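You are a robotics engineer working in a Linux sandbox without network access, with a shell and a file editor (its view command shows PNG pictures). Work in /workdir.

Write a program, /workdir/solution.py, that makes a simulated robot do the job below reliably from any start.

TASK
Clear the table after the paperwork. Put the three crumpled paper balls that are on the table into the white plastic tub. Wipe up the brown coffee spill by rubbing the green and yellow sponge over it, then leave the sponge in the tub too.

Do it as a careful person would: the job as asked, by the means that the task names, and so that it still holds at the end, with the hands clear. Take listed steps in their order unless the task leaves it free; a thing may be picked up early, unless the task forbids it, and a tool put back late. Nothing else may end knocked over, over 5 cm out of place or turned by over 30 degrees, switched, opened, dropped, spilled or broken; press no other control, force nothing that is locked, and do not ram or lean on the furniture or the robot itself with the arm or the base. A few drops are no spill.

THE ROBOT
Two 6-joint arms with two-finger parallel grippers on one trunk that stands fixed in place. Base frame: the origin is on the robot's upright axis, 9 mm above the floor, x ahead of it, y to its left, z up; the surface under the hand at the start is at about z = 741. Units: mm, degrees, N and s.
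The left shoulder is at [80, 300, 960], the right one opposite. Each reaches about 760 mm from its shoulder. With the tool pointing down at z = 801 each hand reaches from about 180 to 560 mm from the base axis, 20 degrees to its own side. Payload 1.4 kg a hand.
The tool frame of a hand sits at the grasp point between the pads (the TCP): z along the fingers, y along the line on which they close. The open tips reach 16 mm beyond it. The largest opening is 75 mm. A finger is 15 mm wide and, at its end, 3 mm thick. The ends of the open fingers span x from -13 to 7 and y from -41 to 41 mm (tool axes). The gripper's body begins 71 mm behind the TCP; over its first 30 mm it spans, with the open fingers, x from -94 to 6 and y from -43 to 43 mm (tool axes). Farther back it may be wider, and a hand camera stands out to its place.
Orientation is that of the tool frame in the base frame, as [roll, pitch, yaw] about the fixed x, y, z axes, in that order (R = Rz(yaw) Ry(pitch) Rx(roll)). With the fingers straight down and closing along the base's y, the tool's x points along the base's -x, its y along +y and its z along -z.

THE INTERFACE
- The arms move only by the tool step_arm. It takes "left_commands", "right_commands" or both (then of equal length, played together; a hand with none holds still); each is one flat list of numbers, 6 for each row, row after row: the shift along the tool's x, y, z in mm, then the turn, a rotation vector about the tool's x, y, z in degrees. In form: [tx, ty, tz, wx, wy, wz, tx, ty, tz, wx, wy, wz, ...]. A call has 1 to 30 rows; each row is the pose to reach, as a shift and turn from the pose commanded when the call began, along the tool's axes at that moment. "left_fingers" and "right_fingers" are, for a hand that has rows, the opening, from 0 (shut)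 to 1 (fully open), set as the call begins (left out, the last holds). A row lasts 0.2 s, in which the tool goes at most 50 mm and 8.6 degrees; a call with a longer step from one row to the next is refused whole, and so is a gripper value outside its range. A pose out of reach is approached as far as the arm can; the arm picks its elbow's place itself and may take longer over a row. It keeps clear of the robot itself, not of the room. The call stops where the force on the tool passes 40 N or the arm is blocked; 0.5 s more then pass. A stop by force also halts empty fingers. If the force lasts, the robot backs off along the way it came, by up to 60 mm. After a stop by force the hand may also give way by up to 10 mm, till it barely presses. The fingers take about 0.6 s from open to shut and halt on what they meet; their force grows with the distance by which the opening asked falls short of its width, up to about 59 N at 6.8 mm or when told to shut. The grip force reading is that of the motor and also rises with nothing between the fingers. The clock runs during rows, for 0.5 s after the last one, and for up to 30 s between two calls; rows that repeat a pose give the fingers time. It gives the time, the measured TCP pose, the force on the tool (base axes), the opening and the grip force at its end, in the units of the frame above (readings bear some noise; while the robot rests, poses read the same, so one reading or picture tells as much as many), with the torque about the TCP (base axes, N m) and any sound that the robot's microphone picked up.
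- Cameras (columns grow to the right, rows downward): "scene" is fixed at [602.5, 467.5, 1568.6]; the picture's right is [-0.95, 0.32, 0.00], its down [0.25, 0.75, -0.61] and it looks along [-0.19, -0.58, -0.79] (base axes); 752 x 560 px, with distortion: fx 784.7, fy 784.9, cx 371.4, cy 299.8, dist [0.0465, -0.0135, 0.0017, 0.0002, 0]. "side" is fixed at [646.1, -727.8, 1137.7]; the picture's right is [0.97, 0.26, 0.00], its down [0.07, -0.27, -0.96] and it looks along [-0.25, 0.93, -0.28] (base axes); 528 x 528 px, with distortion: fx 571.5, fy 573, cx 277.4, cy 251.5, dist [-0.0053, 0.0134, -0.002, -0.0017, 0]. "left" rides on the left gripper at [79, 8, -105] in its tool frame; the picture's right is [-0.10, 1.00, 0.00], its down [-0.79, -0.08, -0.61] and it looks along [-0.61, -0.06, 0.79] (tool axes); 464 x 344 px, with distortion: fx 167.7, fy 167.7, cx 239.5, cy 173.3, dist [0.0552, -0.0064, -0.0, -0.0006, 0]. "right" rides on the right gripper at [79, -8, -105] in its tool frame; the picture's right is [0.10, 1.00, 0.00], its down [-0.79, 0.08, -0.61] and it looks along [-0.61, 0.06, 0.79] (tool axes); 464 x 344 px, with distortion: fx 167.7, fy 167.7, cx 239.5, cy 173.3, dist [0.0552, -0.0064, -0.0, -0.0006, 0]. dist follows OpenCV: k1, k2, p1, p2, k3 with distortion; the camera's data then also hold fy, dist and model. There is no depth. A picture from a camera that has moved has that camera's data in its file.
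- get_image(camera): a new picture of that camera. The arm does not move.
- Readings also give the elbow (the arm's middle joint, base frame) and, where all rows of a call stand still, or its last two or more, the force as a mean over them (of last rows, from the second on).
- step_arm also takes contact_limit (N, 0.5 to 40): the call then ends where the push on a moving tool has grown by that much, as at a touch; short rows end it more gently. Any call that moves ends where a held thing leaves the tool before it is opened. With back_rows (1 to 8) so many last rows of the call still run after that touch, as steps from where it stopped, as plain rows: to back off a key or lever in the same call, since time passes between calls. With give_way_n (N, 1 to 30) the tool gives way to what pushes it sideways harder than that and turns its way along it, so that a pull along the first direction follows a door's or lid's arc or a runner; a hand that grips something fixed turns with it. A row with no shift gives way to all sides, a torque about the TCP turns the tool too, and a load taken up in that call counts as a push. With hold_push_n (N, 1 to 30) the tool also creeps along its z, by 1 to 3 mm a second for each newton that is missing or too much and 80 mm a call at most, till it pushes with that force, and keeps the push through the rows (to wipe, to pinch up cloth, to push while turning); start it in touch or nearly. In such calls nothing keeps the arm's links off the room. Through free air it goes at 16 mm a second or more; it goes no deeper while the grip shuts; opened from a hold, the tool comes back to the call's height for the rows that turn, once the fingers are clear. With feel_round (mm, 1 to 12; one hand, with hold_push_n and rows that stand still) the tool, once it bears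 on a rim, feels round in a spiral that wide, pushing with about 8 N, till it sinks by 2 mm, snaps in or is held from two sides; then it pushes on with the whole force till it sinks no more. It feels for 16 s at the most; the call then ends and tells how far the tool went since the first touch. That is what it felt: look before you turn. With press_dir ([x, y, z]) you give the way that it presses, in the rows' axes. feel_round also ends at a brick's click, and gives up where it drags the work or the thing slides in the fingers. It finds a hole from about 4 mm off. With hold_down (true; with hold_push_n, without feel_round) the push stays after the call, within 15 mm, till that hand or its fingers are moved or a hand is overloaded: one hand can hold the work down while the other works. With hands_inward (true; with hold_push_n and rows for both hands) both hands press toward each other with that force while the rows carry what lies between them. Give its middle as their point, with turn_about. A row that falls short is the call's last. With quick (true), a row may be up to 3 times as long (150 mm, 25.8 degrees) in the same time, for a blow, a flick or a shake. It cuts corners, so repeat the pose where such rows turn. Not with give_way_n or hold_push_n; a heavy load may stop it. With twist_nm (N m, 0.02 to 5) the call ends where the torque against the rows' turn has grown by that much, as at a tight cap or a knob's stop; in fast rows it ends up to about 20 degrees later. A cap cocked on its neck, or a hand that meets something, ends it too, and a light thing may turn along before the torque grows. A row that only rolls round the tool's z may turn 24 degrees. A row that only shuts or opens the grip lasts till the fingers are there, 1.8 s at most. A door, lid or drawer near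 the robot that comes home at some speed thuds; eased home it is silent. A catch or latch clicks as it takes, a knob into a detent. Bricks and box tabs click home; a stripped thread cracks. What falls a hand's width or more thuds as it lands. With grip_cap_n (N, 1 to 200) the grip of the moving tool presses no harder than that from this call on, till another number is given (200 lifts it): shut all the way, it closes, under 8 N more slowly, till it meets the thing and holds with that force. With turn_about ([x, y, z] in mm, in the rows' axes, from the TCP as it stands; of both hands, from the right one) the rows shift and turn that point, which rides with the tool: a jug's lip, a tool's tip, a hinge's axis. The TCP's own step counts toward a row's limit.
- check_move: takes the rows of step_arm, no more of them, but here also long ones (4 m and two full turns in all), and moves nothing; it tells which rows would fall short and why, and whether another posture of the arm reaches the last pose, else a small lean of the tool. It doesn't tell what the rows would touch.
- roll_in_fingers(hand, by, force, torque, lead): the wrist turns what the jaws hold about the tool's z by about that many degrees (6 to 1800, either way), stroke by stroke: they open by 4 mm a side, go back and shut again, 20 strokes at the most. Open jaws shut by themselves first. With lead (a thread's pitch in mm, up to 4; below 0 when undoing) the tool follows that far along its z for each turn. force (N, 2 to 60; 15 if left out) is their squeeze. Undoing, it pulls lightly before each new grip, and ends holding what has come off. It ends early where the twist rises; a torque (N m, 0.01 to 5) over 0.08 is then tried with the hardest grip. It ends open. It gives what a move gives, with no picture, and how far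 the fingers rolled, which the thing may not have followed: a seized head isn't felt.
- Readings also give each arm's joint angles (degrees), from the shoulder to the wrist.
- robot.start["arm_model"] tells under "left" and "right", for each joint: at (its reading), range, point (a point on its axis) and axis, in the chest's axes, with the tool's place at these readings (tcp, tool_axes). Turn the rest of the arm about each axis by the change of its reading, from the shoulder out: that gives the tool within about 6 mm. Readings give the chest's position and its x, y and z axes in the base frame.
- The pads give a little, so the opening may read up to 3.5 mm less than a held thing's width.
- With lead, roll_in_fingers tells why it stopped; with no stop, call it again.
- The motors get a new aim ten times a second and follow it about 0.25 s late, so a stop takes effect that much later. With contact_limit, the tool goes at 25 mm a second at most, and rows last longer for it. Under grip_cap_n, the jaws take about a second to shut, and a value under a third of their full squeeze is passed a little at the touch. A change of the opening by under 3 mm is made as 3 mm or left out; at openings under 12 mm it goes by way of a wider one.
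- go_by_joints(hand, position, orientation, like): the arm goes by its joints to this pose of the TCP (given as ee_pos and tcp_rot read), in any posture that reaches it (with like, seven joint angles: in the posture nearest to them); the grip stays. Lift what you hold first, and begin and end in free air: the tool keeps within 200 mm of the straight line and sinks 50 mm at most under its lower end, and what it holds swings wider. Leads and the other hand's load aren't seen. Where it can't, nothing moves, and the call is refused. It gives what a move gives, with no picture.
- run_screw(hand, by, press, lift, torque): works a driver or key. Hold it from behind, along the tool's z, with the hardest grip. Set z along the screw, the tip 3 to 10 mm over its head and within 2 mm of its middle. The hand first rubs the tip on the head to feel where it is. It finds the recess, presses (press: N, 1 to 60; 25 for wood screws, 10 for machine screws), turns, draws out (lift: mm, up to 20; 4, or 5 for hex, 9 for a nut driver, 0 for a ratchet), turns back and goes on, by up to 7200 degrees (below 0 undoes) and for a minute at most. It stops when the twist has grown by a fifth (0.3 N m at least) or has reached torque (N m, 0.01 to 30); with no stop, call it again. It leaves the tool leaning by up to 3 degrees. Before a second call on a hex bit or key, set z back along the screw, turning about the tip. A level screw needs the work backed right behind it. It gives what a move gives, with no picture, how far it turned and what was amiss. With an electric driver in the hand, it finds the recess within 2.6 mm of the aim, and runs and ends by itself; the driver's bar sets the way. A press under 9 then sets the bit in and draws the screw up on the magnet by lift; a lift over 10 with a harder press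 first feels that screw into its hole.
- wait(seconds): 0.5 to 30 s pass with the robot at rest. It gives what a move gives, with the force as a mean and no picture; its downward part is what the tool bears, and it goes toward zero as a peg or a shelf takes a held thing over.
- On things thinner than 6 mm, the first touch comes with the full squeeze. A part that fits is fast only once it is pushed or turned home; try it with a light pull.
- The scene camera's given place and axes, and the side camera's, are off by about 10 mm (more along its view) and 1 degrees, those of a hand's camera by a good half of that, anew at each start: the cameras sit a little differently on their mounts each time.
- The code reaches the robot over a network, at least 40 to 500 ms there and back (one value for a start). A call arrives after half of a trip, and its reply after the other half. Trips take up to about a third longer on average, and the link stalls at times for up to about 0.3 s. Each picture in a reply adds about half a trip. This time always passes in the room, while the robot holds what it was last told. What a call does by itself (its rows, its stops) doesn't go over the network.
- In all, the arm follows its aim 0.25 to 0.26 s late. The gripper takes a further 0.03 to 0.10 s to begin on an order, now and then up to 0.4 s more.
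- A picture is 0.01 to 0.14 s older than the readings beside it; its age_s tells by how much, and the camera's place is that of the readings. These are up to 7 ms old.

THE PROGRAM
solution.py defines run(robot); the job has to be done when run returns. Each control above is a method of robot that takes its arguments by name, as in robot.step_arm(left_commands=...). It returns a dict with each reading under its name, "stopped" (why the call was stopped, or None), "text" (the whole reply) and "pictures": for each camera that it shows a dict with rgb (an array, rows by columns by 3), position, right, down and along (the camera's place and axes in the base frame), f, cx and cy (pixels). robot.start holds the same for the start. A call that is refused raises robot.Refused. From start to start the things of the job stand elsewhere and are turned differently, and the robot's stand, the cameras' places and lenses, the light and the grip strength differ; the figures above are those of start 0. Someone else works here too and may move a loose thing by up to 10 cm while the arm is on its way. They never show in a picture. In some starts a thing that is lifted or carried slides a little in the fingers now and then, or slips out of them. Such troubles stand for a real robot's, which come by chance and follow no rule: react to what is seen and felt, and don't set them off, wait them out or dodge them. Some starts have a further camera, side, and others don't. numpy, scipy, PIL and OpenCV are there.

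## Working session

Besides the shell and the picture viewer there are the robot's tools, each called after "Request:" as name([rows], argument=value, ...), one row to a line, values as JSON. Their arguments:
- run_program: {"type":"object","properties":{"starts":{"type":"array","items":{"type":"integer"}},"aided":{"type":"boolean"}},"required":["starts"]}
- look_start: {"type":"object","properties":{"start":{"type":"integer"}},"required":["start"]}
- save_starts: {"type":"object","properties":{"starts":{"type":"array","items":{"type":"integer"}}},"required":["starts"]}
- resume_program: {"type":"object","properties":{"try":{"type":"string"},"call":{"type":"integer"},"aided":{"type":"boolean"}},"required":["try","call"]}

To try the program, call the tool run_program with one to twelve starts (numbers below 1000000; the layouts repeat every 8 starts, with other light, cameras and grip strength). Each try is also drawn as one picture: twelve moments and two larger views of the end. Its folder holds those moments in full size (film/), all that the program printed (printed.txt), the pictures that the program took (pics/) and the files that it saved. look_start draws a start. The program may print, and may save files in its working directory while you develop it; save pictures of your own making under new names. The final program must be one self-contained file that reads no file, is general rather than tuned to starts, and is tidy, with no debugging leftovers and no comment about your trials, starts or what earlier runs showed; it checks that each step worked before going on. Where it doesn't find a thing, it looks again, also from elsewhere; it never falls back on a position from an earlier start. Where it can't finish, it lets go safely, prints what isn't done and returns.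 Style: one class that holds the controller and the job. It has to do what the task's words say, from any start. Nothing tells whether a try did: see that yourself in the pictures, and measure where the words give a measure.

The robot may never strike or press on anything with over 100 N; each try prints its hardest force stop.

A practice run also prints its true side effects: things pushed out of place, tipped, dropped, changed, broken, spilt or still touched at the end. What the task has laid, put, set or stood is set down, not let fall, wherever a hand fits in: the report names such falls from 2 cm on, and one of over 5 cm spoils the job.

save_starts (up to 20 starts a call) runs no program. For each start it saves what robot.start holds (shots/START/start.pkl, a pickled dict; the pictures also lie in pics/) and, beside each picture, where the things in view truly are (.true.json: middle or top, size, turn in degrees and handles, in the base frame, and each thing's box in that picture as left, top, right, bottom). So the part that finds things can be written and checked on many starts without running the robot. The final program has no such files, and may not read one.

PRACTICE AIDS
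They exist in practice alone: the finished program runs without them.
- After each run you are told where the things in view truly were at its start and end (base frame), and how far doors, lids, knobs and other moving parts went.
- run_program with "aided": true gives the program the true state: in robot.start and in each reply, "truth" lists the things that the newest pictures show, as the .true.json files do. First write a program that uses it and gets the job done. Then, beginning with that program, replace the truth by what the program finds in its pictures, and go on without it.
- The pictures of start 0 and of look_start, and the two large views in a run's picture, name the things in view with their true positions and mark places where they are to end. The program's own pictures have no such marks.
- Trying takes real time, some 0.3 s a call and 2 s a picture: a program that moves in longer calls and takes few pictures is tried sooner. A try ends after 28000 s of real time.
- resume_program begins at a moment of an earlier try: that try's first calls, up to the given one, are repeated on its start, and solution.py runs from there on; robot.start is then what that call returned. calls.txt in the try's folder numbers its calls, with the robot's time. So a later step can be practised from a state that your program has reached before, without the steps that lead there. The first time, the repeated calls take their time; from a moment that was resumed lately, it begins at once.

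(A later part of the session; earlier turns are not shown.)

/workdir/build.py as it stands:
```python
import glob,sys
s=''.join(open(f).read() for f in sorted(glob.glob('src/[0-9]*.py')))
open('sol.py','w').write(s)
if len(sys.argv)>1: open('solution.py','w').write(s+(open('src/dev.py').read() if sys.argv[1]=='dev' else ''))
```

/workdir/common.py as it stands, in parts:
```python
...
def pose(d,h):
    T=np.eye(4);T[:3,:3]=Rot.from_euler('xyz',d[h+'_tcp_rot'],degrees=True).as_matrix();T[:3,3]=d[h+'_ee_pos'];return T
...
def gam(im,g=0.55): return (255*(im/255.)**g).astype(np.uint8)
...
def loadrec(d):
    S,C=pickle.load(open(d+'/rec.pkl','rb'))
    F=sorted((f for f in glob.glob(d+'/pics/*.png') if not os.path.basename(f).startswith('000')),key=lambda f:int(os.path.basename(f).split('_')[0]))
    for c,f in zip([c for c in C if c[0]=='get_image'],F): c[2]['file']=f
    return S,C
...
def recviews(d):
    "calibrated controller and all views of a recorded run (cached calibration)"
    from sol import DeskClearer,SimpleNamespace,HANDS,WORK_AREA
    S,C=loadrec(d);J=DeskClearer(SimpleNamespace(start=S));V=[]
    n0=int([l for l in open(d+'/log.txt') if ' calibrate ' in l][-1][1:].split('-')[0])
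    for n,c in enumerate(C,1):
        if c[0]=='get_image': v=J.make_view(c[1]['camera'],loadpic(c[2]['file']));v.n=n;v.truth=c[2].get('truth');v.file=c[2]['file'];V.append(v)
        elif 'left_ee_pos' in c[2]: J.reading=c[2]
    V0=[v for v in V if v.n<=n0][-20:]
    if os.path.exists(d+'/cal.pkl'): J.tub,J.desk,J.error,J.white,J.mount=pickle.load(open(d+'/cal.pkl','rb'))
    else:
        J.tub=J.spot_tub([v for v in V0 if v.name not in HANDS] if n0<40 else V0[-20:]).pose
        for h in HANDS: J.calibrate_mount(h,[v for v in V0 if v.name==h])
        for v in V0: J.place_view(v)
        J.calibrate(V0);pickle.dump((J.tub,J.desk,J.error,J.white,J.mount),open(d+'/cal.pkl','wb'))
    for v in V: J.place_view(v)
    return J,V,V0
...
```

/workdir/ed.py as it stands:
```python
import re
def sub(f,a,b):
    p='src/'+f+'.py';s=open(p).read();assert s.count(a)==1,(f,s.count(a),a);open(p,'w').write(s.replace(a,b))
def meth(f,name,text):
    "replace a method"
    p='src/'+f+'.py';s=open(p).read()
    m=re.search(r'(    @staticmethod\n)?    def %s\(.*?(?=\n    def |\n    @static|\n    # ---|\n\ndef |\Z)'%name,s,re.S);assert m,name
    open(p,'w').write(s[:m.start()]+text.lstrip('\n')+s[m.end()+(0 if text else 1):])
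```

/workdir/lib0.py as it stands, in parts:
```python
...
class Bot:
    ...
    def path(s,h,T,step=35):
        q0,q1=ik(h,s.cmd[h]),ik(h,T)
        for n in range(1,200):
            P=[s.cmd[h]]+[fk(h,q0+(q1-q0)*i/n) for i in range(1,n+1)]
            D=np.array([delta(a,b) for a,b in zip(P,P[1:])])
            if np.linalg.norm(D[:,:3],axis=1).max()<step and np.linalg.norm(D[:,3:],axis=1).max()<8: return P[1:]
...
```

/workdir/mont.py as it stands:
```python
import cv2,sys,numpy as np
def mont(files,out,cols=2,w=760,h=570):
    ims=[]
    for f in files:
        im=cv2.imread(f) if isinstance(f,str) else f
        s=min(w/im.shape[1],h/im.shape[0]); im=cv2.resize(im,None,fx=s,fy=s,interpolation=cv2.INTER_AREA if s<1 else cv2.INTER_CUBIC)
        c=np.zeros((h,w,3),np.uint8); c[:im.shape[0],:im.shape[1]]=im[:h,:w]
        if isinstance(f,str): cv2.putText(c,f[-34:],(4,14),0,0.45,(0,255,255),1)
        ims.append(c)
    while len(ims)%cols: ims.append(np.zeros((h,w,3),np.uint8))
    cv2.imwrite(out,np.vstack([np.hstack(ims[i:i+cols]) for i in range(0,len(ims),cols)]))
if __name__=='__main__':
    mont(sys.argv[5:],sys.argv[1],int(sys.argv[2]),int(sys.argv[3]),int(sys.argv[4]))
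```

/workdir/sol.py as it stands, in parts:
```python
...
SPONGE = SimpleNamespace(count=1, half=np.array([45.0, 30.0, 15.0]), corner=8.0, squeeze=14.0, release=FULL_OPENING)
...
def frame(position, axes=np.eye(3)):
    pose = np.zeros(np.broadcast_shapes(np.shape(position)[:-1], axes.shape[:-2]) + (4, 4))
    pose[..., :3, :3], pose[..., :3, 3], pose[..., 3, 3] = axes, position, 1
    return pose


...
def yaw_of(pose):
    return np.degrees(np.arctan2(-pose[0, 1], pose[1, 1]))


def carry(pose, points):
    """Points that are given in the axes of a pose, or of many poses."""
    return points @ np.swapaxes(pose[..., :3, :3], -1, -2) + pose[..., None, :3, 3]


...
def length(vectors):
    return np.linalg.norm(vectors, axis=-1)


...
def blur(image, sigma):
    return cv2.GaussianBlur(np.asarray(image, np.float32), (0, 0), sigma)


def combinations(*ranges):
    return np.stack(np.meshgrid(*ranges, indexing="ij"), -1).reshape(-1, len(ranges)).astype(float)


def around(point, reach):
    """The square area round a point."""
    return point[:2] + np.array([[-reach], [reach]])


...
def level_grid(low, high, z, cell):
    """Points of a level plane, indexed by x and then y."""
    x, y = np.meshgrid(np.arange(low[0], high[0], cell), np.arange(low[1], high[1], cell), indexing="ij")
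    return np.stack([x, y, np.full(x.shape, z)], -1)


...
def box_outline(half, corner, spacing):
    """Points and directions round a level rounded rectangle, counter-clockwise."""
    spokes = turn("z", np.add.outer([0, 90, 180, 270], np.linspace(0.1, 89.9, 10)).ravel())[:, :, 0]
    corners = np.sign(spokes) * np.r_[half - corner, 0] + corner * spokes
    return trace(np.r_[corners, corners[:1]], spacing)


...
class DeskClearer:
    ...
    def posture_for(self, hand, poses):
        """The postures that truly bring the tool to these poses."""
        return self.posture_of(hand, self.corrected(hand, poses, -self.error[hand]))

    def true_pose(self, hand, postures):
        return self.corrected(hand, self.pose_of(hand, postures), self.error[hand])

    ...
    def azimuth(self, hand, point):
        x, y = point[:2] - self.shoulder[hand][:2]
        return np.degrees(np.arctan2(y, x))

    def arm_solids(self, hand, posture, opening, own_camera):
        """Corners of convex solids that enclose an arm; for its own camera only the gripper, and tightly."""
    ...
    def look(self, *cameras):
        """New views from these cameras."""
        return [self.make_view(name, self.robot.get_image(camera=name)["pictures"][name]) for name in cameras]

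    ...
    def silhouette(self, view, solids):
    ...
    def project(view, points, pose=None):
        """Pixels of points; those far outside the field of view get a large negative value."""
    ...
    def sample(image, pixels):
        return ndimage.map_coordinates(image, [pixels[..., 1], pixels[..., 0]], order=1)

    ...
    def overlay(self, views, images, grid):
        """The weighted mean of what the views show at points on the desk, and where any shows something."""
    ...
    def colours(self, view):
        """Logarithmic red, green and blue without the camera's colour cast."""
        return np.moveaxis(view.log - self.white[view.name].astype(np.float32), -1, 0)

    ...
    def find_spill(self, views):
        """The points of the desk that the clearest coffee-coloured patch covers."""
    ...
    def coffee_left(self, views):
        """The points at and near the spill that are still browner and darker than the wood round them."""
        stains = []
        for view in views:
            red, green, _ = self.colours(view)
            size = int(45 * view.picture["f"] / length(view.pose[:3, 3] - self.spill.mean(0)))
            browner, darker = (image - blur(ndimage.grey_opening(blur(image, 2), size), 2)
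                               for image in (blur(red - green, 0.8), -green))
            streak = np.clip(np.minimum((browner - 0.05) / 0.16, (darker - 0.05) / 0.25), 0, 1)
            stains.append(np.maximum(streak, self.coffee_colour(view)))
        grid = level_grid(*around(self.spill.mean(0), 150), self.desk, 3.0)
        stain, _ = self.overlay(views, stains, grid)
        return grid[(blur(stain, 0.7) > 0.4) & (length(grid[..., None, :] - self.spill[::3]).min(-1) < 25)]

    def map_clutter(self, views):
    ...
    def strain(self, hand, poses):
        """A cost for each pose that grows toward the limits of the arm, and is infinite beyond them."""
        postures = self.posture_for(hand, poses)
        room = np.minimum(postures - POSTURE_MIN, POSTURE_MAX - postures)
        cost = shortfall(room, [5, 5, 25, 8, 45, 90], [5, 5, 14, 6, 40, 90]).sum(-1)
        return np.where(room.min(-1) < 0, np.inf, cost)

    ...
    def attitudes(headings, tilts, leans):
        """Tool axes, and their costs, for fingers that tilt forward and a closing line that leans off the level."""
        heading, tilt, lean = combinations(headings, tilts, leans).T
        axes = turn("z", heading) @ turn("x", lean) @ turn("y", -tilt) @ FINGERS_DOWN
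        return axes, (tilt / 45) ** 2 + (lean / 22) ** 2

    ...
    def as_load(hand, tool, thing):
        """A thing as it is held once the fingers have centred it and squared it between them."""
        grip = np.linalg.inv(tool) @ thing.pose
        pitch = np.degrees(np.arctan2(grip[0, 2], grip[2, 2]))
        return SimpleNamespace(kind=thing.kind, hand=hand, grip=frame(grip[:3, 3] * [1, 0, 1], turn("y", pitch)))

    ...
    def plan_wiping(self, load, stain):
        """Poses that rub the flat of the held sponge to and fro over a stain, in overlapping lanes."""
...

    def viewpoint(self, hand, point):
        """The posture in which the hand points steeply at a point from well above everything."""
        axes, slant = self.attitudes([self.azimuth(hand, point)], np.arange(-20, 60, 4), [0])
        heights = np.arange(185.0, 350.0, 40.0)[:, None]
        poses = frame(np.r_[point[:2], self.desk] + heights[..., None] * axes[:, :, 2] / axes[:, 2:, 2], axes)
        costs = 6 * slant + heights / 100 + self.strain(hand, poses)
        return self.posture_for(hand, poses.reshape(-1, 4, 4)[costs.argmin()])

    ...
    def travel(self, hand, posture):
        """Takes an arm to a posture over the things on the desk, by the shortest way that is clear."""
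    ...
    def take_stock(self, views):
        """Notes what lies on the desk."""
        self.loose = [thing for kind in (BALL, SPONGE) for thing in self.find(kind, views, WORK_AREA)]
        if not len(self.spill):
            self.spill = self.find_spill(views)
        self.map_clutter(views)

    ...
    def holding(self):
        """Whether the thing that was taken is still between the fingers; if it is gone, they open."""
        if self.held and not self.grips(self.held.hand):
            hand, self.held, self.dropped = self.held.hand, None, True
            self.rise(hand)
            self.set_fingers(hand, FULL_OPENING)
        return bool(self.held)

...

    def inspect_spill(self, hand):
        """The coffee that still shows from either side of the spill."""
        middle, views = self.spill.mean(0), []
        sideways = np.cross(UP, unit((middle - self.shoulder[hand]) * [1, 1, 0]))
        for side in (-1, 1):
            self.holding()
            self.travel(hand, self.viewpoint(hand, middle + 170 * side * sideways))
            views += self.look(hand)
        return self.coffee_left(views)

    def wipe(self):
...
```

View /workdir/v/a.png

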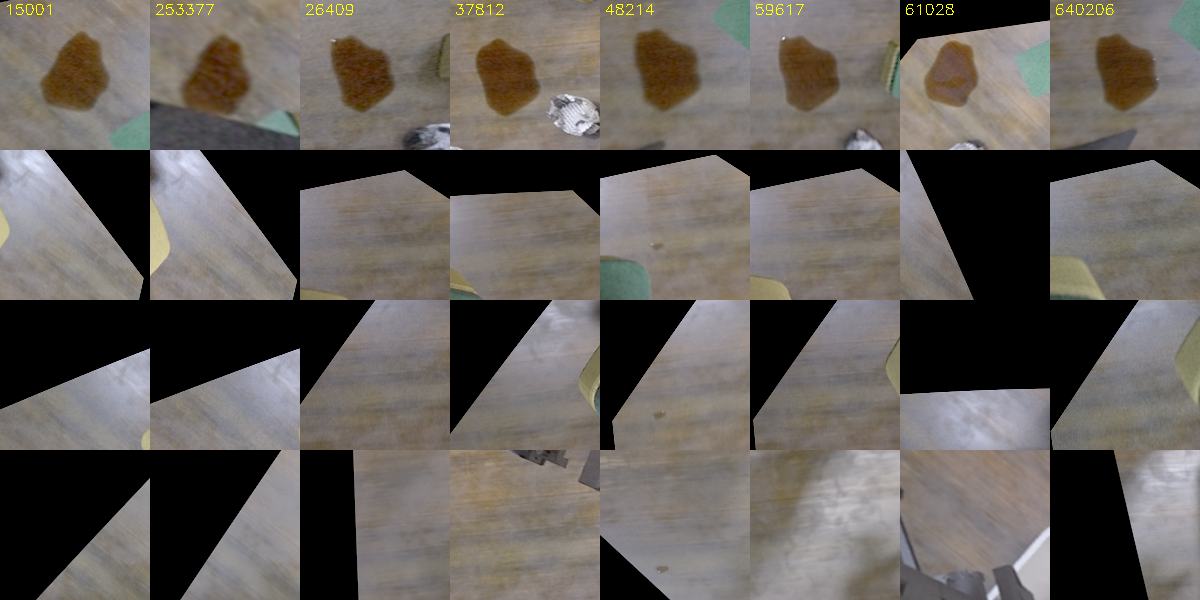

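```bash
cd /workdir && python - <<'E'
from ed import *
meth('5plan','viewpoint','''
    def viewpoint(self, hand, point, aside=0.0):
        """The posture in which the hand points steeply at a point, or beside it, from well above everything."""
        axes, slant = self.attitudes([self.azimuth(hand, point)], np.arange(-20, 60, 4), [0])
        heights = np.arange(185.0, 350.0, 40.0)[:, None]
        spot = np.r_[point[:2], self.desk] + aside * axes[0, :, 1]
        poses = frame(spot + heights[..., None] * axes[:, :, 2] / axes[:, 2:, 2], axes)
        costs = 6 * slant + heights / 100 + self.strain(hand, poses)
        return self.posture_for(hand, poses.reshape(-1, 4, 4)[costs.argmin()])
''')
meth('7job','inspect_spill','''
    def inspect_spill(self, hand):
        """The coffee that still shows from either side of the spill."""
        views = []
        for aside in (-170, 170):
            self.holding()
            self.travel(hand, self.viewpoint(hand, self.spill.mean(0), aside))
            views += self.look(hand)
        return self.coffee_left(views)
''')
sub('4find','''        """The points at and near the spill that are still browner and darker than the wood round them."""''','''        """The points at and near the spill that are browner and darker than the wood round them, or do not show."""''')
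sub('4find','''        stain, _ = self.overlay(views, stains, grid)
        return grid[(blur(stain, 0.7) > 0.4) & (length(grid[..., None, :] - self.spill[::3]).min(-1) < 25)]
''','''        stain, shown = self.overlay(views, stains, grid)
        off_spill = length(grid[..., None, :] - self.spill[::3]).min(-1)
        return grid[np.where(shown, (blur(stain, 0.7) > 0.4) & (off_spill < 25), off_spill < 3)]
''')
E
python build.py; cat > t47.py <<'E'
# predicted cover of the spill from the new viewpoints; peak stain values at the last inspection
from common import *
from sol import *
from mont import mont
import sys,re
from multiprocessing import Pool
def f(d):
    J,V,V0=recviews(d);J.spill=J.find_spill(V0)
    n=[int(m[1]) for l in open(d+'/log.txt') if (m:=re.match(r'#\d+-(\d+) coffee_left',l))]
    if not n: return '',[]
    W=[v for v in V if v.n<=n[-1]][-2:];h=W[0].name;o=[]
    for a,v in zip((-170,170),W):
        q=J.viewpoint(h,J.spill.mean(0),a);P=J.true_pose(h,q)@J.mount[h]
        sp=J.silhouette(v,[carry(v.pose@np.linalg.inv(J.mount[h]),combinations([-50,55],[-34,34],[-20,30]))])
        o.append('%.2f'%J.sample((1-J.silhouette(v,J.arm_solids(h,v.postures[h],40,True)))*(1-sp),J.project(v,J.spill,P)).mean()+('' if np.isfinite(J.strain(h,J.true_pose(h,q))) else '!'))
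    keep=[];ov=J.overlay;J.overlay=lambda *a:keep.append((r:=ov(*a),a[2])) or r
    J.coffee_left(W);(st,sh),G=keep[0];near=length(G[...,None,:]-J.spill[::3]).min(-1)<25;s=np.sort(blur(st,.7)[near])[-4]
    im=np.stack([ov(W,[np.exp(J.colours(v)[k]) for v in W],G)[0] for k in (2,1,0)],-1)[15:-15,15:-15];im=cv2.resize(gam(np.clip(im*100/np.median(im[im>0]) if (im>0).any() else im,0,255),1),(140,140));cv2.putText(im,'%s %.2f'%(d.split('start')[1],s),(2,12),0,.4,(0,255,255))
    return '%s %s s%.2f;'%(d.split('start')[1],'/'.join(o),s),[(s,im)]
D=[d for d in sorted(sum((glob.glob('runs/'+a+'*') for a in sys.argv[1:]),[])) if os.path.exists(d+'/rec.pkl')]
with Pool(2) as p: R=p.map(f,D)
print(' '.join(r[0] for r in R));mont([i for s,i in sorted(sum((r[1] for r in R),[]),key=lambda x:-x[0])[:20]],'v/a.png',10,140,140)
E
python t47.py 010 011 012 014 017 021
```

```text
    105 0.93/1.00 s0.05; 109 1.00/1.00 s0.02; 110 0.98/1.00 s0.04; 115 0.95/1.00 s0.01; 124 1.00/1.00 s0.08; 130 1.00/1.00 s0.02; 200 0.92/1.00 s0.00; 201 1.00/1.00 s0.06; 202 1.00/1.00 s0.02; 203 1.00/1.00 s0.01; 204 1.00/1.00 s0.03; 205 1.00/1.00 s0.07; 206 0.84/1.00 s0.03; 207 0.99/1.00 s0.02; 10 0.96/1.00 s0.01; 34 0.83/1.00 s0.04; 11 0.98/1.00 s0.00; 32 1.00/1.00 s0.04; 44 0.99/1.00 s0.04; 5 1.00/1.00 s0.01; 50 0.92/1.00 s0.01; 9 1.00/1.00 s0.12; 15001 1.00/1.00 s0.01; 253377 0.90/1.00 s0.02; 26409 0.94/1.00 s0.09; 37812 0.95/1.00 s0.08; 48214 0.98/1.00 s0.12; 59617 1.00/1.00 s0.08; 61028 1.00/1.00 s0.03; 640206 0.98/1.00 s0.04;
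```

View /workdir/v/a.png

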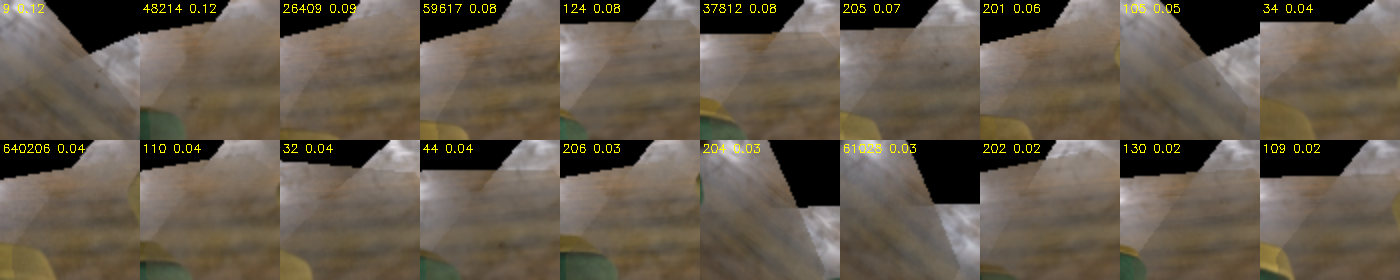

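```bash
cd /workdir && python - <<'E'
from ed import *
sub('4find','(blur(stain, 0.7) > 0.4)','(blur(stain, 0.7) > 0.25)')
E
python build.py; cat > t48.py <<'E'
from common import *
from sol import *
from mont import mont
import sys,re
I=[]
for d in sys.argv[1:]:
    d='runs/'+d;J,V,V0=recviews(d);J.take_stock(V0);J.loose=[];S,C=loadrec(d);stain=J.spill;n0=0
    L=open(d+'/log.txt').read();g=re.findall(r'Srg\[ *(\S+) +(\S+) +(\S+)\]',L)[0];tl=re.findall(r'set_fingers right 0 14.0 .*? t(\d+)\)',L)[0];print(g,tl)
    for n in [int(m[1]) for l in L.split('\n') if (m:=re.match(r'#\d+-(\d+) coffee_left',l))]:
        W=[v for v in V if v.n<=n][-2:];c=J.spill.mean(0);G=level_grid(*around(c,110),J.desk,.7)
        im=np.stack([J.overlay(W,[np.exp(J.colours(v)[k]) for v in W],G)[0] for k in (2,1,0)],-1);im=gam(np.clip(im,0,255),.5).copy()
        px=lambda p:((p[...,:2]-c[:2]+110)/.7)[...,::-1].astype(np.int32)
        cv2.polylines(im,[cv2.convexHull(px(J.spill))],True,(0,255,255))
        load=SimpleNamespace(kind=SPONGE,hand='right',grip=J.as_load('right',frame([0,0,10],J.attitudes([0],[float(tl)],[0])[0][0]),SimpleNamespace(kind=SPONGE,pose=np.eye(4))).grip)
        p=J.plan_wiping(load,stain);M=p.poses@load.grip;cv2.polylines(im,[px(M[:,:3,3])],False,(255,0,0))
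        cv2.polylines(im,[cv2.convexHull(px(carry(M,box_outline(SPONGE.half[:2],8,6)[0]).reshape(-1,3)))],True,(0,255,0))
        cv2.putText(im,'c%.1f y%.0f'%(p.cost,yaw_of(M[0])),(2,14),0,.5,(0,255,255));I.append(im)
        stain=J.coffee_left(W);stain=stain[J.overlay(W,[v.free for v in W],stain)[1]]
mont(I,'v/a.png',5,315,315)
E
python t48.py 021_start253377 021_start15001
```

```text
('7', '0', '8') 31
('9', '0', '9') 31
```

View /workdir/v/a.png

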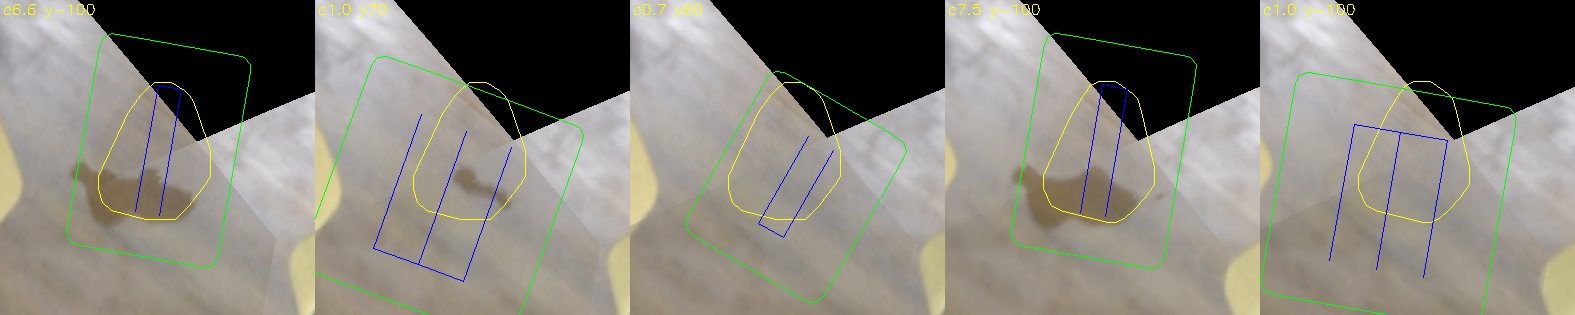

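```bash
cd /workdir && python build.py dev
```

```text
(no output)
```

Request:
run_program(starts=[253377,15001,3001,61028], aided=true)

```text
start 253377: the program ran to its end; ended at 375 s after 178 calls; force stops 0; side effects: none; picture: runs/022_start253377/film.png
truly, at the start (base frame, mm): paper ball middle [459.0, -466.0, 773.0], turned -58.0 degrees; white tub middle [462.0, -106.0, 803.0], turned 142.0 degrees; paper ball middle [422.0, -396.0, 774.0], turned 139.0 degrees; paper ball middle [689.0, -362.0, 773.0], turned 102.0 degrees; sponge middle [389.0, -259.0, 769.0]; staple magazine middle [379.0, -559.0, 777.0], slid to 0.0 (shut 0.0, open 60.0); stapler arm middle [369.0, -572.0, 793.0], turned to -0.0 degrees (shut 0.0, open 5.0); staple carrier middle [369.0, -572.0, 781.0], turned to -0.0 degrees (shut 0.0, open 10.0); stapler middle [368.0, -573.0, 761.0], turned 141.0 degrees; eraser middle [665.0, -184.0, 759.0], turned 162.0 degrees; marker pen middle [806.0, -264.0, 762.0], turned 157.0 degrees; loose job slip middle [778.0, 103.0, 753.0], its own corners [[784.0, 167.0, 753.0], [716.0, 87.0, 753.0], [772.0, 39.0, 753.0], [840.0, 119.0, 753.0]], 100% lying open
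truly, at the end (base frame, mm): paper ball middle [420.0, -112.0, 776.0], turned -54.0 degrees; white tub middle [462.0, -106.0, 803.0], turned 142.0 degrees; paper ball middle [396.0, -51.0, 777.0], turned 153.0 degrees; paper ball middle [465.0, -137.0, 776.0], turned 83.0 degrees; sponge middle [510.0, -131.0, 790.0]; third printed page middle [-62.0, -615.0, 753.0], its own corners [[133.0, -544.0, 753.0], [-35.0, -408.0, 753.0], [-258.0, -686.0, 756.0], [-90.0, -821.0, 754.0]], 100% lying open; second printed page middle [-61.0, -617.0, 753.0], its own corners [[135.0, -548.0, 753.0], [-32.0, -411.0, 753.0], [-258.0, -686.0, 757.0], [-91.0, -823.0, 755.0]], 100% lying open; first printed page middle [-63.0, -618.0, 754.0], its own corners [[133.0, -548.0, 754.0], [-34.0, -411.0, 754.0], [-259.0, -688.0, 757.0], [-92.0, -824.0, 755.0]], 100% lying open; stapler arm middle [369.0, -572.0, 793.0], turned to -0.0 degrees (shut 0.0, open 5.0); staple carrier middle [369.0, -572.0, 781.0], turned to -0.0 degrees (shut 0.0, open 10.0); cardboard tray middle [177.0, -772.0, 778.0], turned 142.0 degrees; staple magazine middle [379.0, -559.0, 777.0], slid to 0.0 (shut 0.0, open 60.0); stapler middle [368.0, -573.0, 761.0], turned 141.0 degrees
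truly, parts that move: staple magazine slides from 0 (shut) to 60 (open) mm: 0 at the start, 0 to 0 on the way, 0 at the end; stapler arm turns from 0 (shut) to 5 (open) degrees: -0 at the start, -0 to -0 on the way, -0 at the end; staple carrier turns from 0 (shut) to 10 (open) degrees: -0 at the start, -0 to -0 on the way, -0 at the end; punch lever turns from 0 (shut) to 17 (open) degrees: -0 at the start, -0 to -0 on the way, -0 at the end; punch pins slides from 0 (shut) to 9 (open) mm: -0 at the start, -0 to -0 on the way, -0 at the end
The desk is cleared.
calls 178 cpu 29

start 15001: the program ran to its end; ended at 356 s after 167 calls; force stops 0; side effects: none; picture: runs/022_start15001/film.png
truly, at the start (base frame, mm): paper ball middle [459.0, -466.0, 772.0], turned -58.0 degrees; white tub middle [462.0, -106.0, 801.0], turned 142.0 degrees; paper ball middle [422.0, -396.0, 772.0], turned 139.0 degrees; paper ball middle [689.0, -362.0, 771.0], turned 102.0 degrees; sponge middle [389.0, -259.0, 768.0]; staple magazine middle [379.0, -559.0, 775.0], slid to 0.0 (shut 0.0, open 60.0); stapler arm middle [369.0, -572.0, 791.0], turned to -0.0 degrees (shut 0.0, open 5.0); staple carrier middle [369.0, -572.0, 779.0], turned to -0.0 degrees (shut 0.0, open 10.0); stapler middle [368.0, -573.0, 759.0], turned 141.0 degrees; eraser middle [665.0, -184.0, 757.0], turned 162.0 degrees; marker pen middle [806.0, -264.0, 760.0], turned 157.0 degrees
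truly, at the end (base frame, mm): paper ball middle [425.0, -113.0, 775.0], turned 19.0 degrees; white tub middle [462.0, -106.0, 801.0], turned 142.0 degrees; paper ball middle [395.0, -55.0, 775.0], turned 151.0 degrees; paper ball middle [467.0, -136.0, 774.0], turned 72.0 degrees; sponge middle [514.0, -129.0, 788.0]; third printed page middle [-62.0, -615.0, 752.0], its own corners [[133.0, -544.0, 752.0], [-35.0, -408.0, 752.0], [-258.0, -686.0, 755.0], [-90.0, -821.0, 753.0]], 100% lying open; second printed page middle [-61.0, -617.0, 752.0], its own corners [[135.0, -548.0, 752.0], [-32.0, -411.0, 752.0], [-258.0, -686.0, 755.0], [-91.0, -823.0, 754.0]], 100% lying open; first printed page middle [-63.0, -618.0, 752.0], its own corners [[133.0, -548.0, 752.0], [-34.0, -411.0, 752.0], [-259.0, -688.0, 756.0], [-92.0, -824.0, 754.0]], 100% lying open; stapler arm middle [369.0, -572.0, 791.0], turned to -0.0 degrees (shut 0.0, open 5.0); staple carrier middle [369.0, -572.0, 779.0], turned to -0.0 degrees (shut 0.0, open 10.0); cardboard tray middle [177.0, -772.0, 776.0], turned 142.0 degrees; staple magazine middle [379.0, -559.0, 775.0], slid to 0.0 (shut 0.0, open 60.0); stapler middle [368.0, -573.0, 759.0], turned 141.0 degrees
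truly, parts that move: staple magazine slides from 0 (shut) to 60 (open) mm: 0 at the start, 0 to 0 on the way, 0 at the end; stapler arm turns from 0 (shut) to 5 (open) degrees: -0 at the start, -0 to -0 on the way, -0 at the end; staple carrier turns from 0 (shut) to 10 (open) degrees: -0 at the start, -0 to -0 on the way, -0 at the end; punch lever turns from 0 (shut) to 17 (open) degrees: -0 at the start, -0 to -0 on the way, -0 at the end; punch pins slides from 0 (shut) to 9 (open) mm: -0 at the start, -0 to -0 on the way, -0 at the end
The desk is cleared.
calls 167 cpu 30

start 3001: the program ran to its end; ended at 354 s after 167 calls; force stops 0; side effects: none; picture: runs/022_start3001/film.png
truly, at the start (base frame, mm): paper ball middle [459.0, -466.0, 778.0], turned -58.0 degrees; white tub middle [462.0, -106.0, 808.0], turned 142.0 degrees; paper ball middle [422.0, -396.0, 779.0], turned 139.0 degrees; paper ball middle [689.0, -362.0, 778.0], turned 102.0 degrees; sponge middle [389.0, -259.0, 774.0]; staple magazine middle [379.0, -559.0, 782.0], slid to 0.0 (shut 0.0, open 60.0); stapler arm middle [369.0, -572.0, 798.0], turned to -0.0 degrees (shut 0.0, open 5.0); staple carrier middle [369.0, -572.0, 786.0], turned to -0.0 degrees (shut 0.0, open 10.0); stapler middle [368.0, -573.0, 766.0], turned 141.0 degrees; eraser middle [665.0, -184.0, 764.0], turned 162.0 degrees; marker pen middle [806.0, -264.0, 767.0], turned 157.0 degrees; loose job slip middle [778.0, 103.0, 758.0], its own corners [[784.0, 167.0, 758.0], [716.0, 87.0, 758.0], [772.0, 39.0, 758.0], [840.0, 119.0, 758.0]], 100% lying open
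truly, at the end (base frame, mm): paper ball middle [416.0, -110.0, 781.0], turned 5.0 degrees; white tub middle [462.0, -106.0, 808.0], turned 142.0 degrees; paper ball middle [397.0, -59.0, 782.0], turned 153.0 degrees; paper ball middle [463.0, -127.0, 781.0], turned 69.0 degrees; sponge middle [509.0, -126.0, 795.0]; third printed page middle [-62.0, -615.0, 758.0], its own corners [[133.0, -544.0, 758.0], [-35.0, -408.0, 758.0], [-258.0, -686.0, 761.0], [-90.0, -821.0, 760.0]], 100% lying open; second printed page middle [-61.0, -617.0, 758.0], its own corners [[135.0, -548.0, 758.0], [-32.0, -411.0, 758.0], [-258.0, -686.0, 762.0], [-91.0, -823.0, 760.0]], 100% lying open; first printed page middle [-63.0, -618.0, 759.0], its own corners [[133.0, -548.0, 759.0], [-34.0, -411.0, 759.0], [-259.0, -688.0, 762.0], [-92.0, -824.0, 760.0]], 100% lying open; stapler arm middle [369.0, -572.0, 798.0], turned to -0.0 degrees (shut 0.0, open 5.0); staple carrier middle [369.0, -572.0, 786.0], turned to -0.0 degrees (shut 0.0, open 10.0); cardboard tray middle [177.0, -772.0, 783.0], turned 142.0 degrees; staple magazine middle [379.0, -559.0, 782.0], slid to 0.0 (shut 0.0, open 60.0); stapler middle [368.0, -573.0, 766.0], turned 141.0 degrees
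truly, parts that move: staple magazine slides from 0 (shut) to 60 (open) mm: 0 at the start, 0 to 0 on the way, 0 at the end; stapler arm turns from 0 (shut) to 5 (open) degrees: -0 at the start, -0 to -0 on the way, -0 at the end; staple carrier turns from 0 (shut) to 10 (open) degrees: -0 at the start, -0 to -0 on the way, -0 at the end; punch lever turns from 0 (shut) to 17 (open) degrees: -0 at the start, -0 to -0 on the way, -0 at the end; punch pins slides from 0 (shut) to 9 (open) mm: -0 at the start, -0 to -0 on the way, -0 at the end
The desk is cleared.
calls 167 cpu 29

start 61028: the program ran to its end; ended at 325 s after 155 calls; force stops 0; side effects: none; picture: runs/022_start61028/film.png
truly, at the start (base frame, mm): paper ball middle [316.0, -602.0, 770.0], turned 66.0 degrees; white tub middle [440.0, -201.0, 800.0], turned 141.0 degrees; paper ball middle [388.0, -433.0, 771.0], turned -2.0 degrees; paper ball middle [680.0, -457.0, 770.0], turned 121.0 degrees; sponge middle [228.0, -294.0, 766.0]; stapler arm middle [341.0, -665.0, 790.0], turned to -0.0 degrees (shut 0.0, open 5.0); staple carrier middle [340.0, -666.0, 778.0], turned to -0.0 degrees (shut 0.0, open 10.0); staple magazine middle [351.0, -653.0, 774.0], slid to 0.0 (shut 0.0, open 60.0); stapler middle [340.0, -666.0, 758.0], turned 140.0 degrees; cardboard tray middle [146.0, -863.0, 775.0], turned 141.0 degrees; second printed page middle [-90.0, -705.0, 751.0], its own corners [[107.0, -639.0, 751.0], [-58.0, -499.0, 751.0], [-288.0, -771.0, 754.0], [-123.0, -911.0, 752.0]], 100% lying open; third printed page middle [-91.0, -702.0, 750.0], its own corners [[105.0, -634.0, 750.0], [-61.0, -496.0, 750.0], [-288.0, -771.0, 754.0], [-122.0, -908.0, 752.0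]], 100% lying open; first printed page middle [-92.0, -705.0, 751.0], its own corners [[105.0, -638.0, 751.0], [-61.0, -500.0, 751.0], [-289.0, -773.0, 755.0], [-123.0, -911.0, 753.0]], 100% lying open
truly, at the end (base frame, mm): paper ball middle [381.0, -205.0, 773.0], turned 180.0 degrees; white tub middle [438.0, -202.0, 800.0], turned 140.0 degrees; paper ball middle [379.0, -151.0, 774.0], turned -34.0 degrees; paper ball middle [438.0, -182.0, 773.0], turned 103.0 degrees; sponge middle [452.0, -233.0, 786.0]; third printed page middle [-91.0, -702.0, 750.0], its own corners [[105.0, -634.0, 750.0], [-61.0, -496.0, 750.0], [-288.0, -771.0, 754.0], [-122.0, -908.0, 752.0]], 100% lying open; second printed page middle [-90.0, -705.0, 751.0], its own corners [[107.0, -639.0, 751.0], [-58.0, -499.0, 751.0], [-288.0, -771.0, 754.0], [-123.0, -911.0, 752.0]], 100% lying open; first printed page middle [-92.0, -705.0, 751.0], its own corners [[105.0, -638.0, 751.0], [-61.0, -500.0, 751.0], [-289.0, -773.0, 755.0], [-123.0, -911.0, 753.0]], 100% lying open; stapler arm middle [341.0, -665.0, 790.0], turned to -0.0 degrees (shut 0.0, open 5.0)
truly, parts that move: stapler arm turns from 0 (shut) to 5 (open) degrees: -0 at the start, -0 to -0 on the way, -0 at the end; staple carrier turns from 0 (shut) to 10 (open) degrees: -0 at the start, -0 to -0 on the way, -0 at the end; staple magazine slides from 0 (shut) to 60 (open) mm: 0 at the start, 0 to 0 on the way, 0 at the end; punch lever turns from 0 (shut) to 17 (open) degrees: -0 at the start, -0 to -0 on the way, -0 at the end; punch pins slides from 0 (shut) to 9 (open) mm: -0 at the start, -0 to -0 on the way, -0 at the end
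The desk is cleared.
calls 155 cpu 32
```

```bash
cd /workdir && for r in runs/022*; do echo -n "${r#*start} "; ./ev ${r#runs/}; done; python t42.py 022; cp v/a.png v/b.png; python t48.py 022_start253377 022_start3001 >/dev/null; python - <<'E'
import cv2,numpy as np
a,b=cv2.imread('v/a.png'),cv2.imread('v/b.png');b=np.hstack([b[i*150:(i+1)*150] for i in (0,1,2)]);w=max(a.shape[1],b.shape[1])
cv2.imwrite('v/a.png',np.vstack([np.pad(x,((0,0),(0,w-x.shape[1]),(0,0))) for x in (a,b)]))
E
```

```text
15001 #113 count_in_tub kind3 -> 3  #138 cof(260, 3)  #150 cof(0, 3)  #165 count_in_tub kind1 -> 1  
253377 #113 count_in_tub kind3 -> 3  #138 cof(261, 3)  #150 cof(34, 3)  #161 cof(0, 3)  #176 count_in_tub kind1 -> 1  
3001 #113 count_in_tub kind3 -> 3  #138 cof(249, 3)  #150 cof(0, 3)  #165 count_in_tub kind1 -> 1  
61028 #113 count_in_tub kind3 -> 3  #139 cof(0, 3)  #154 count_in_tub kind1 -> 1  
```

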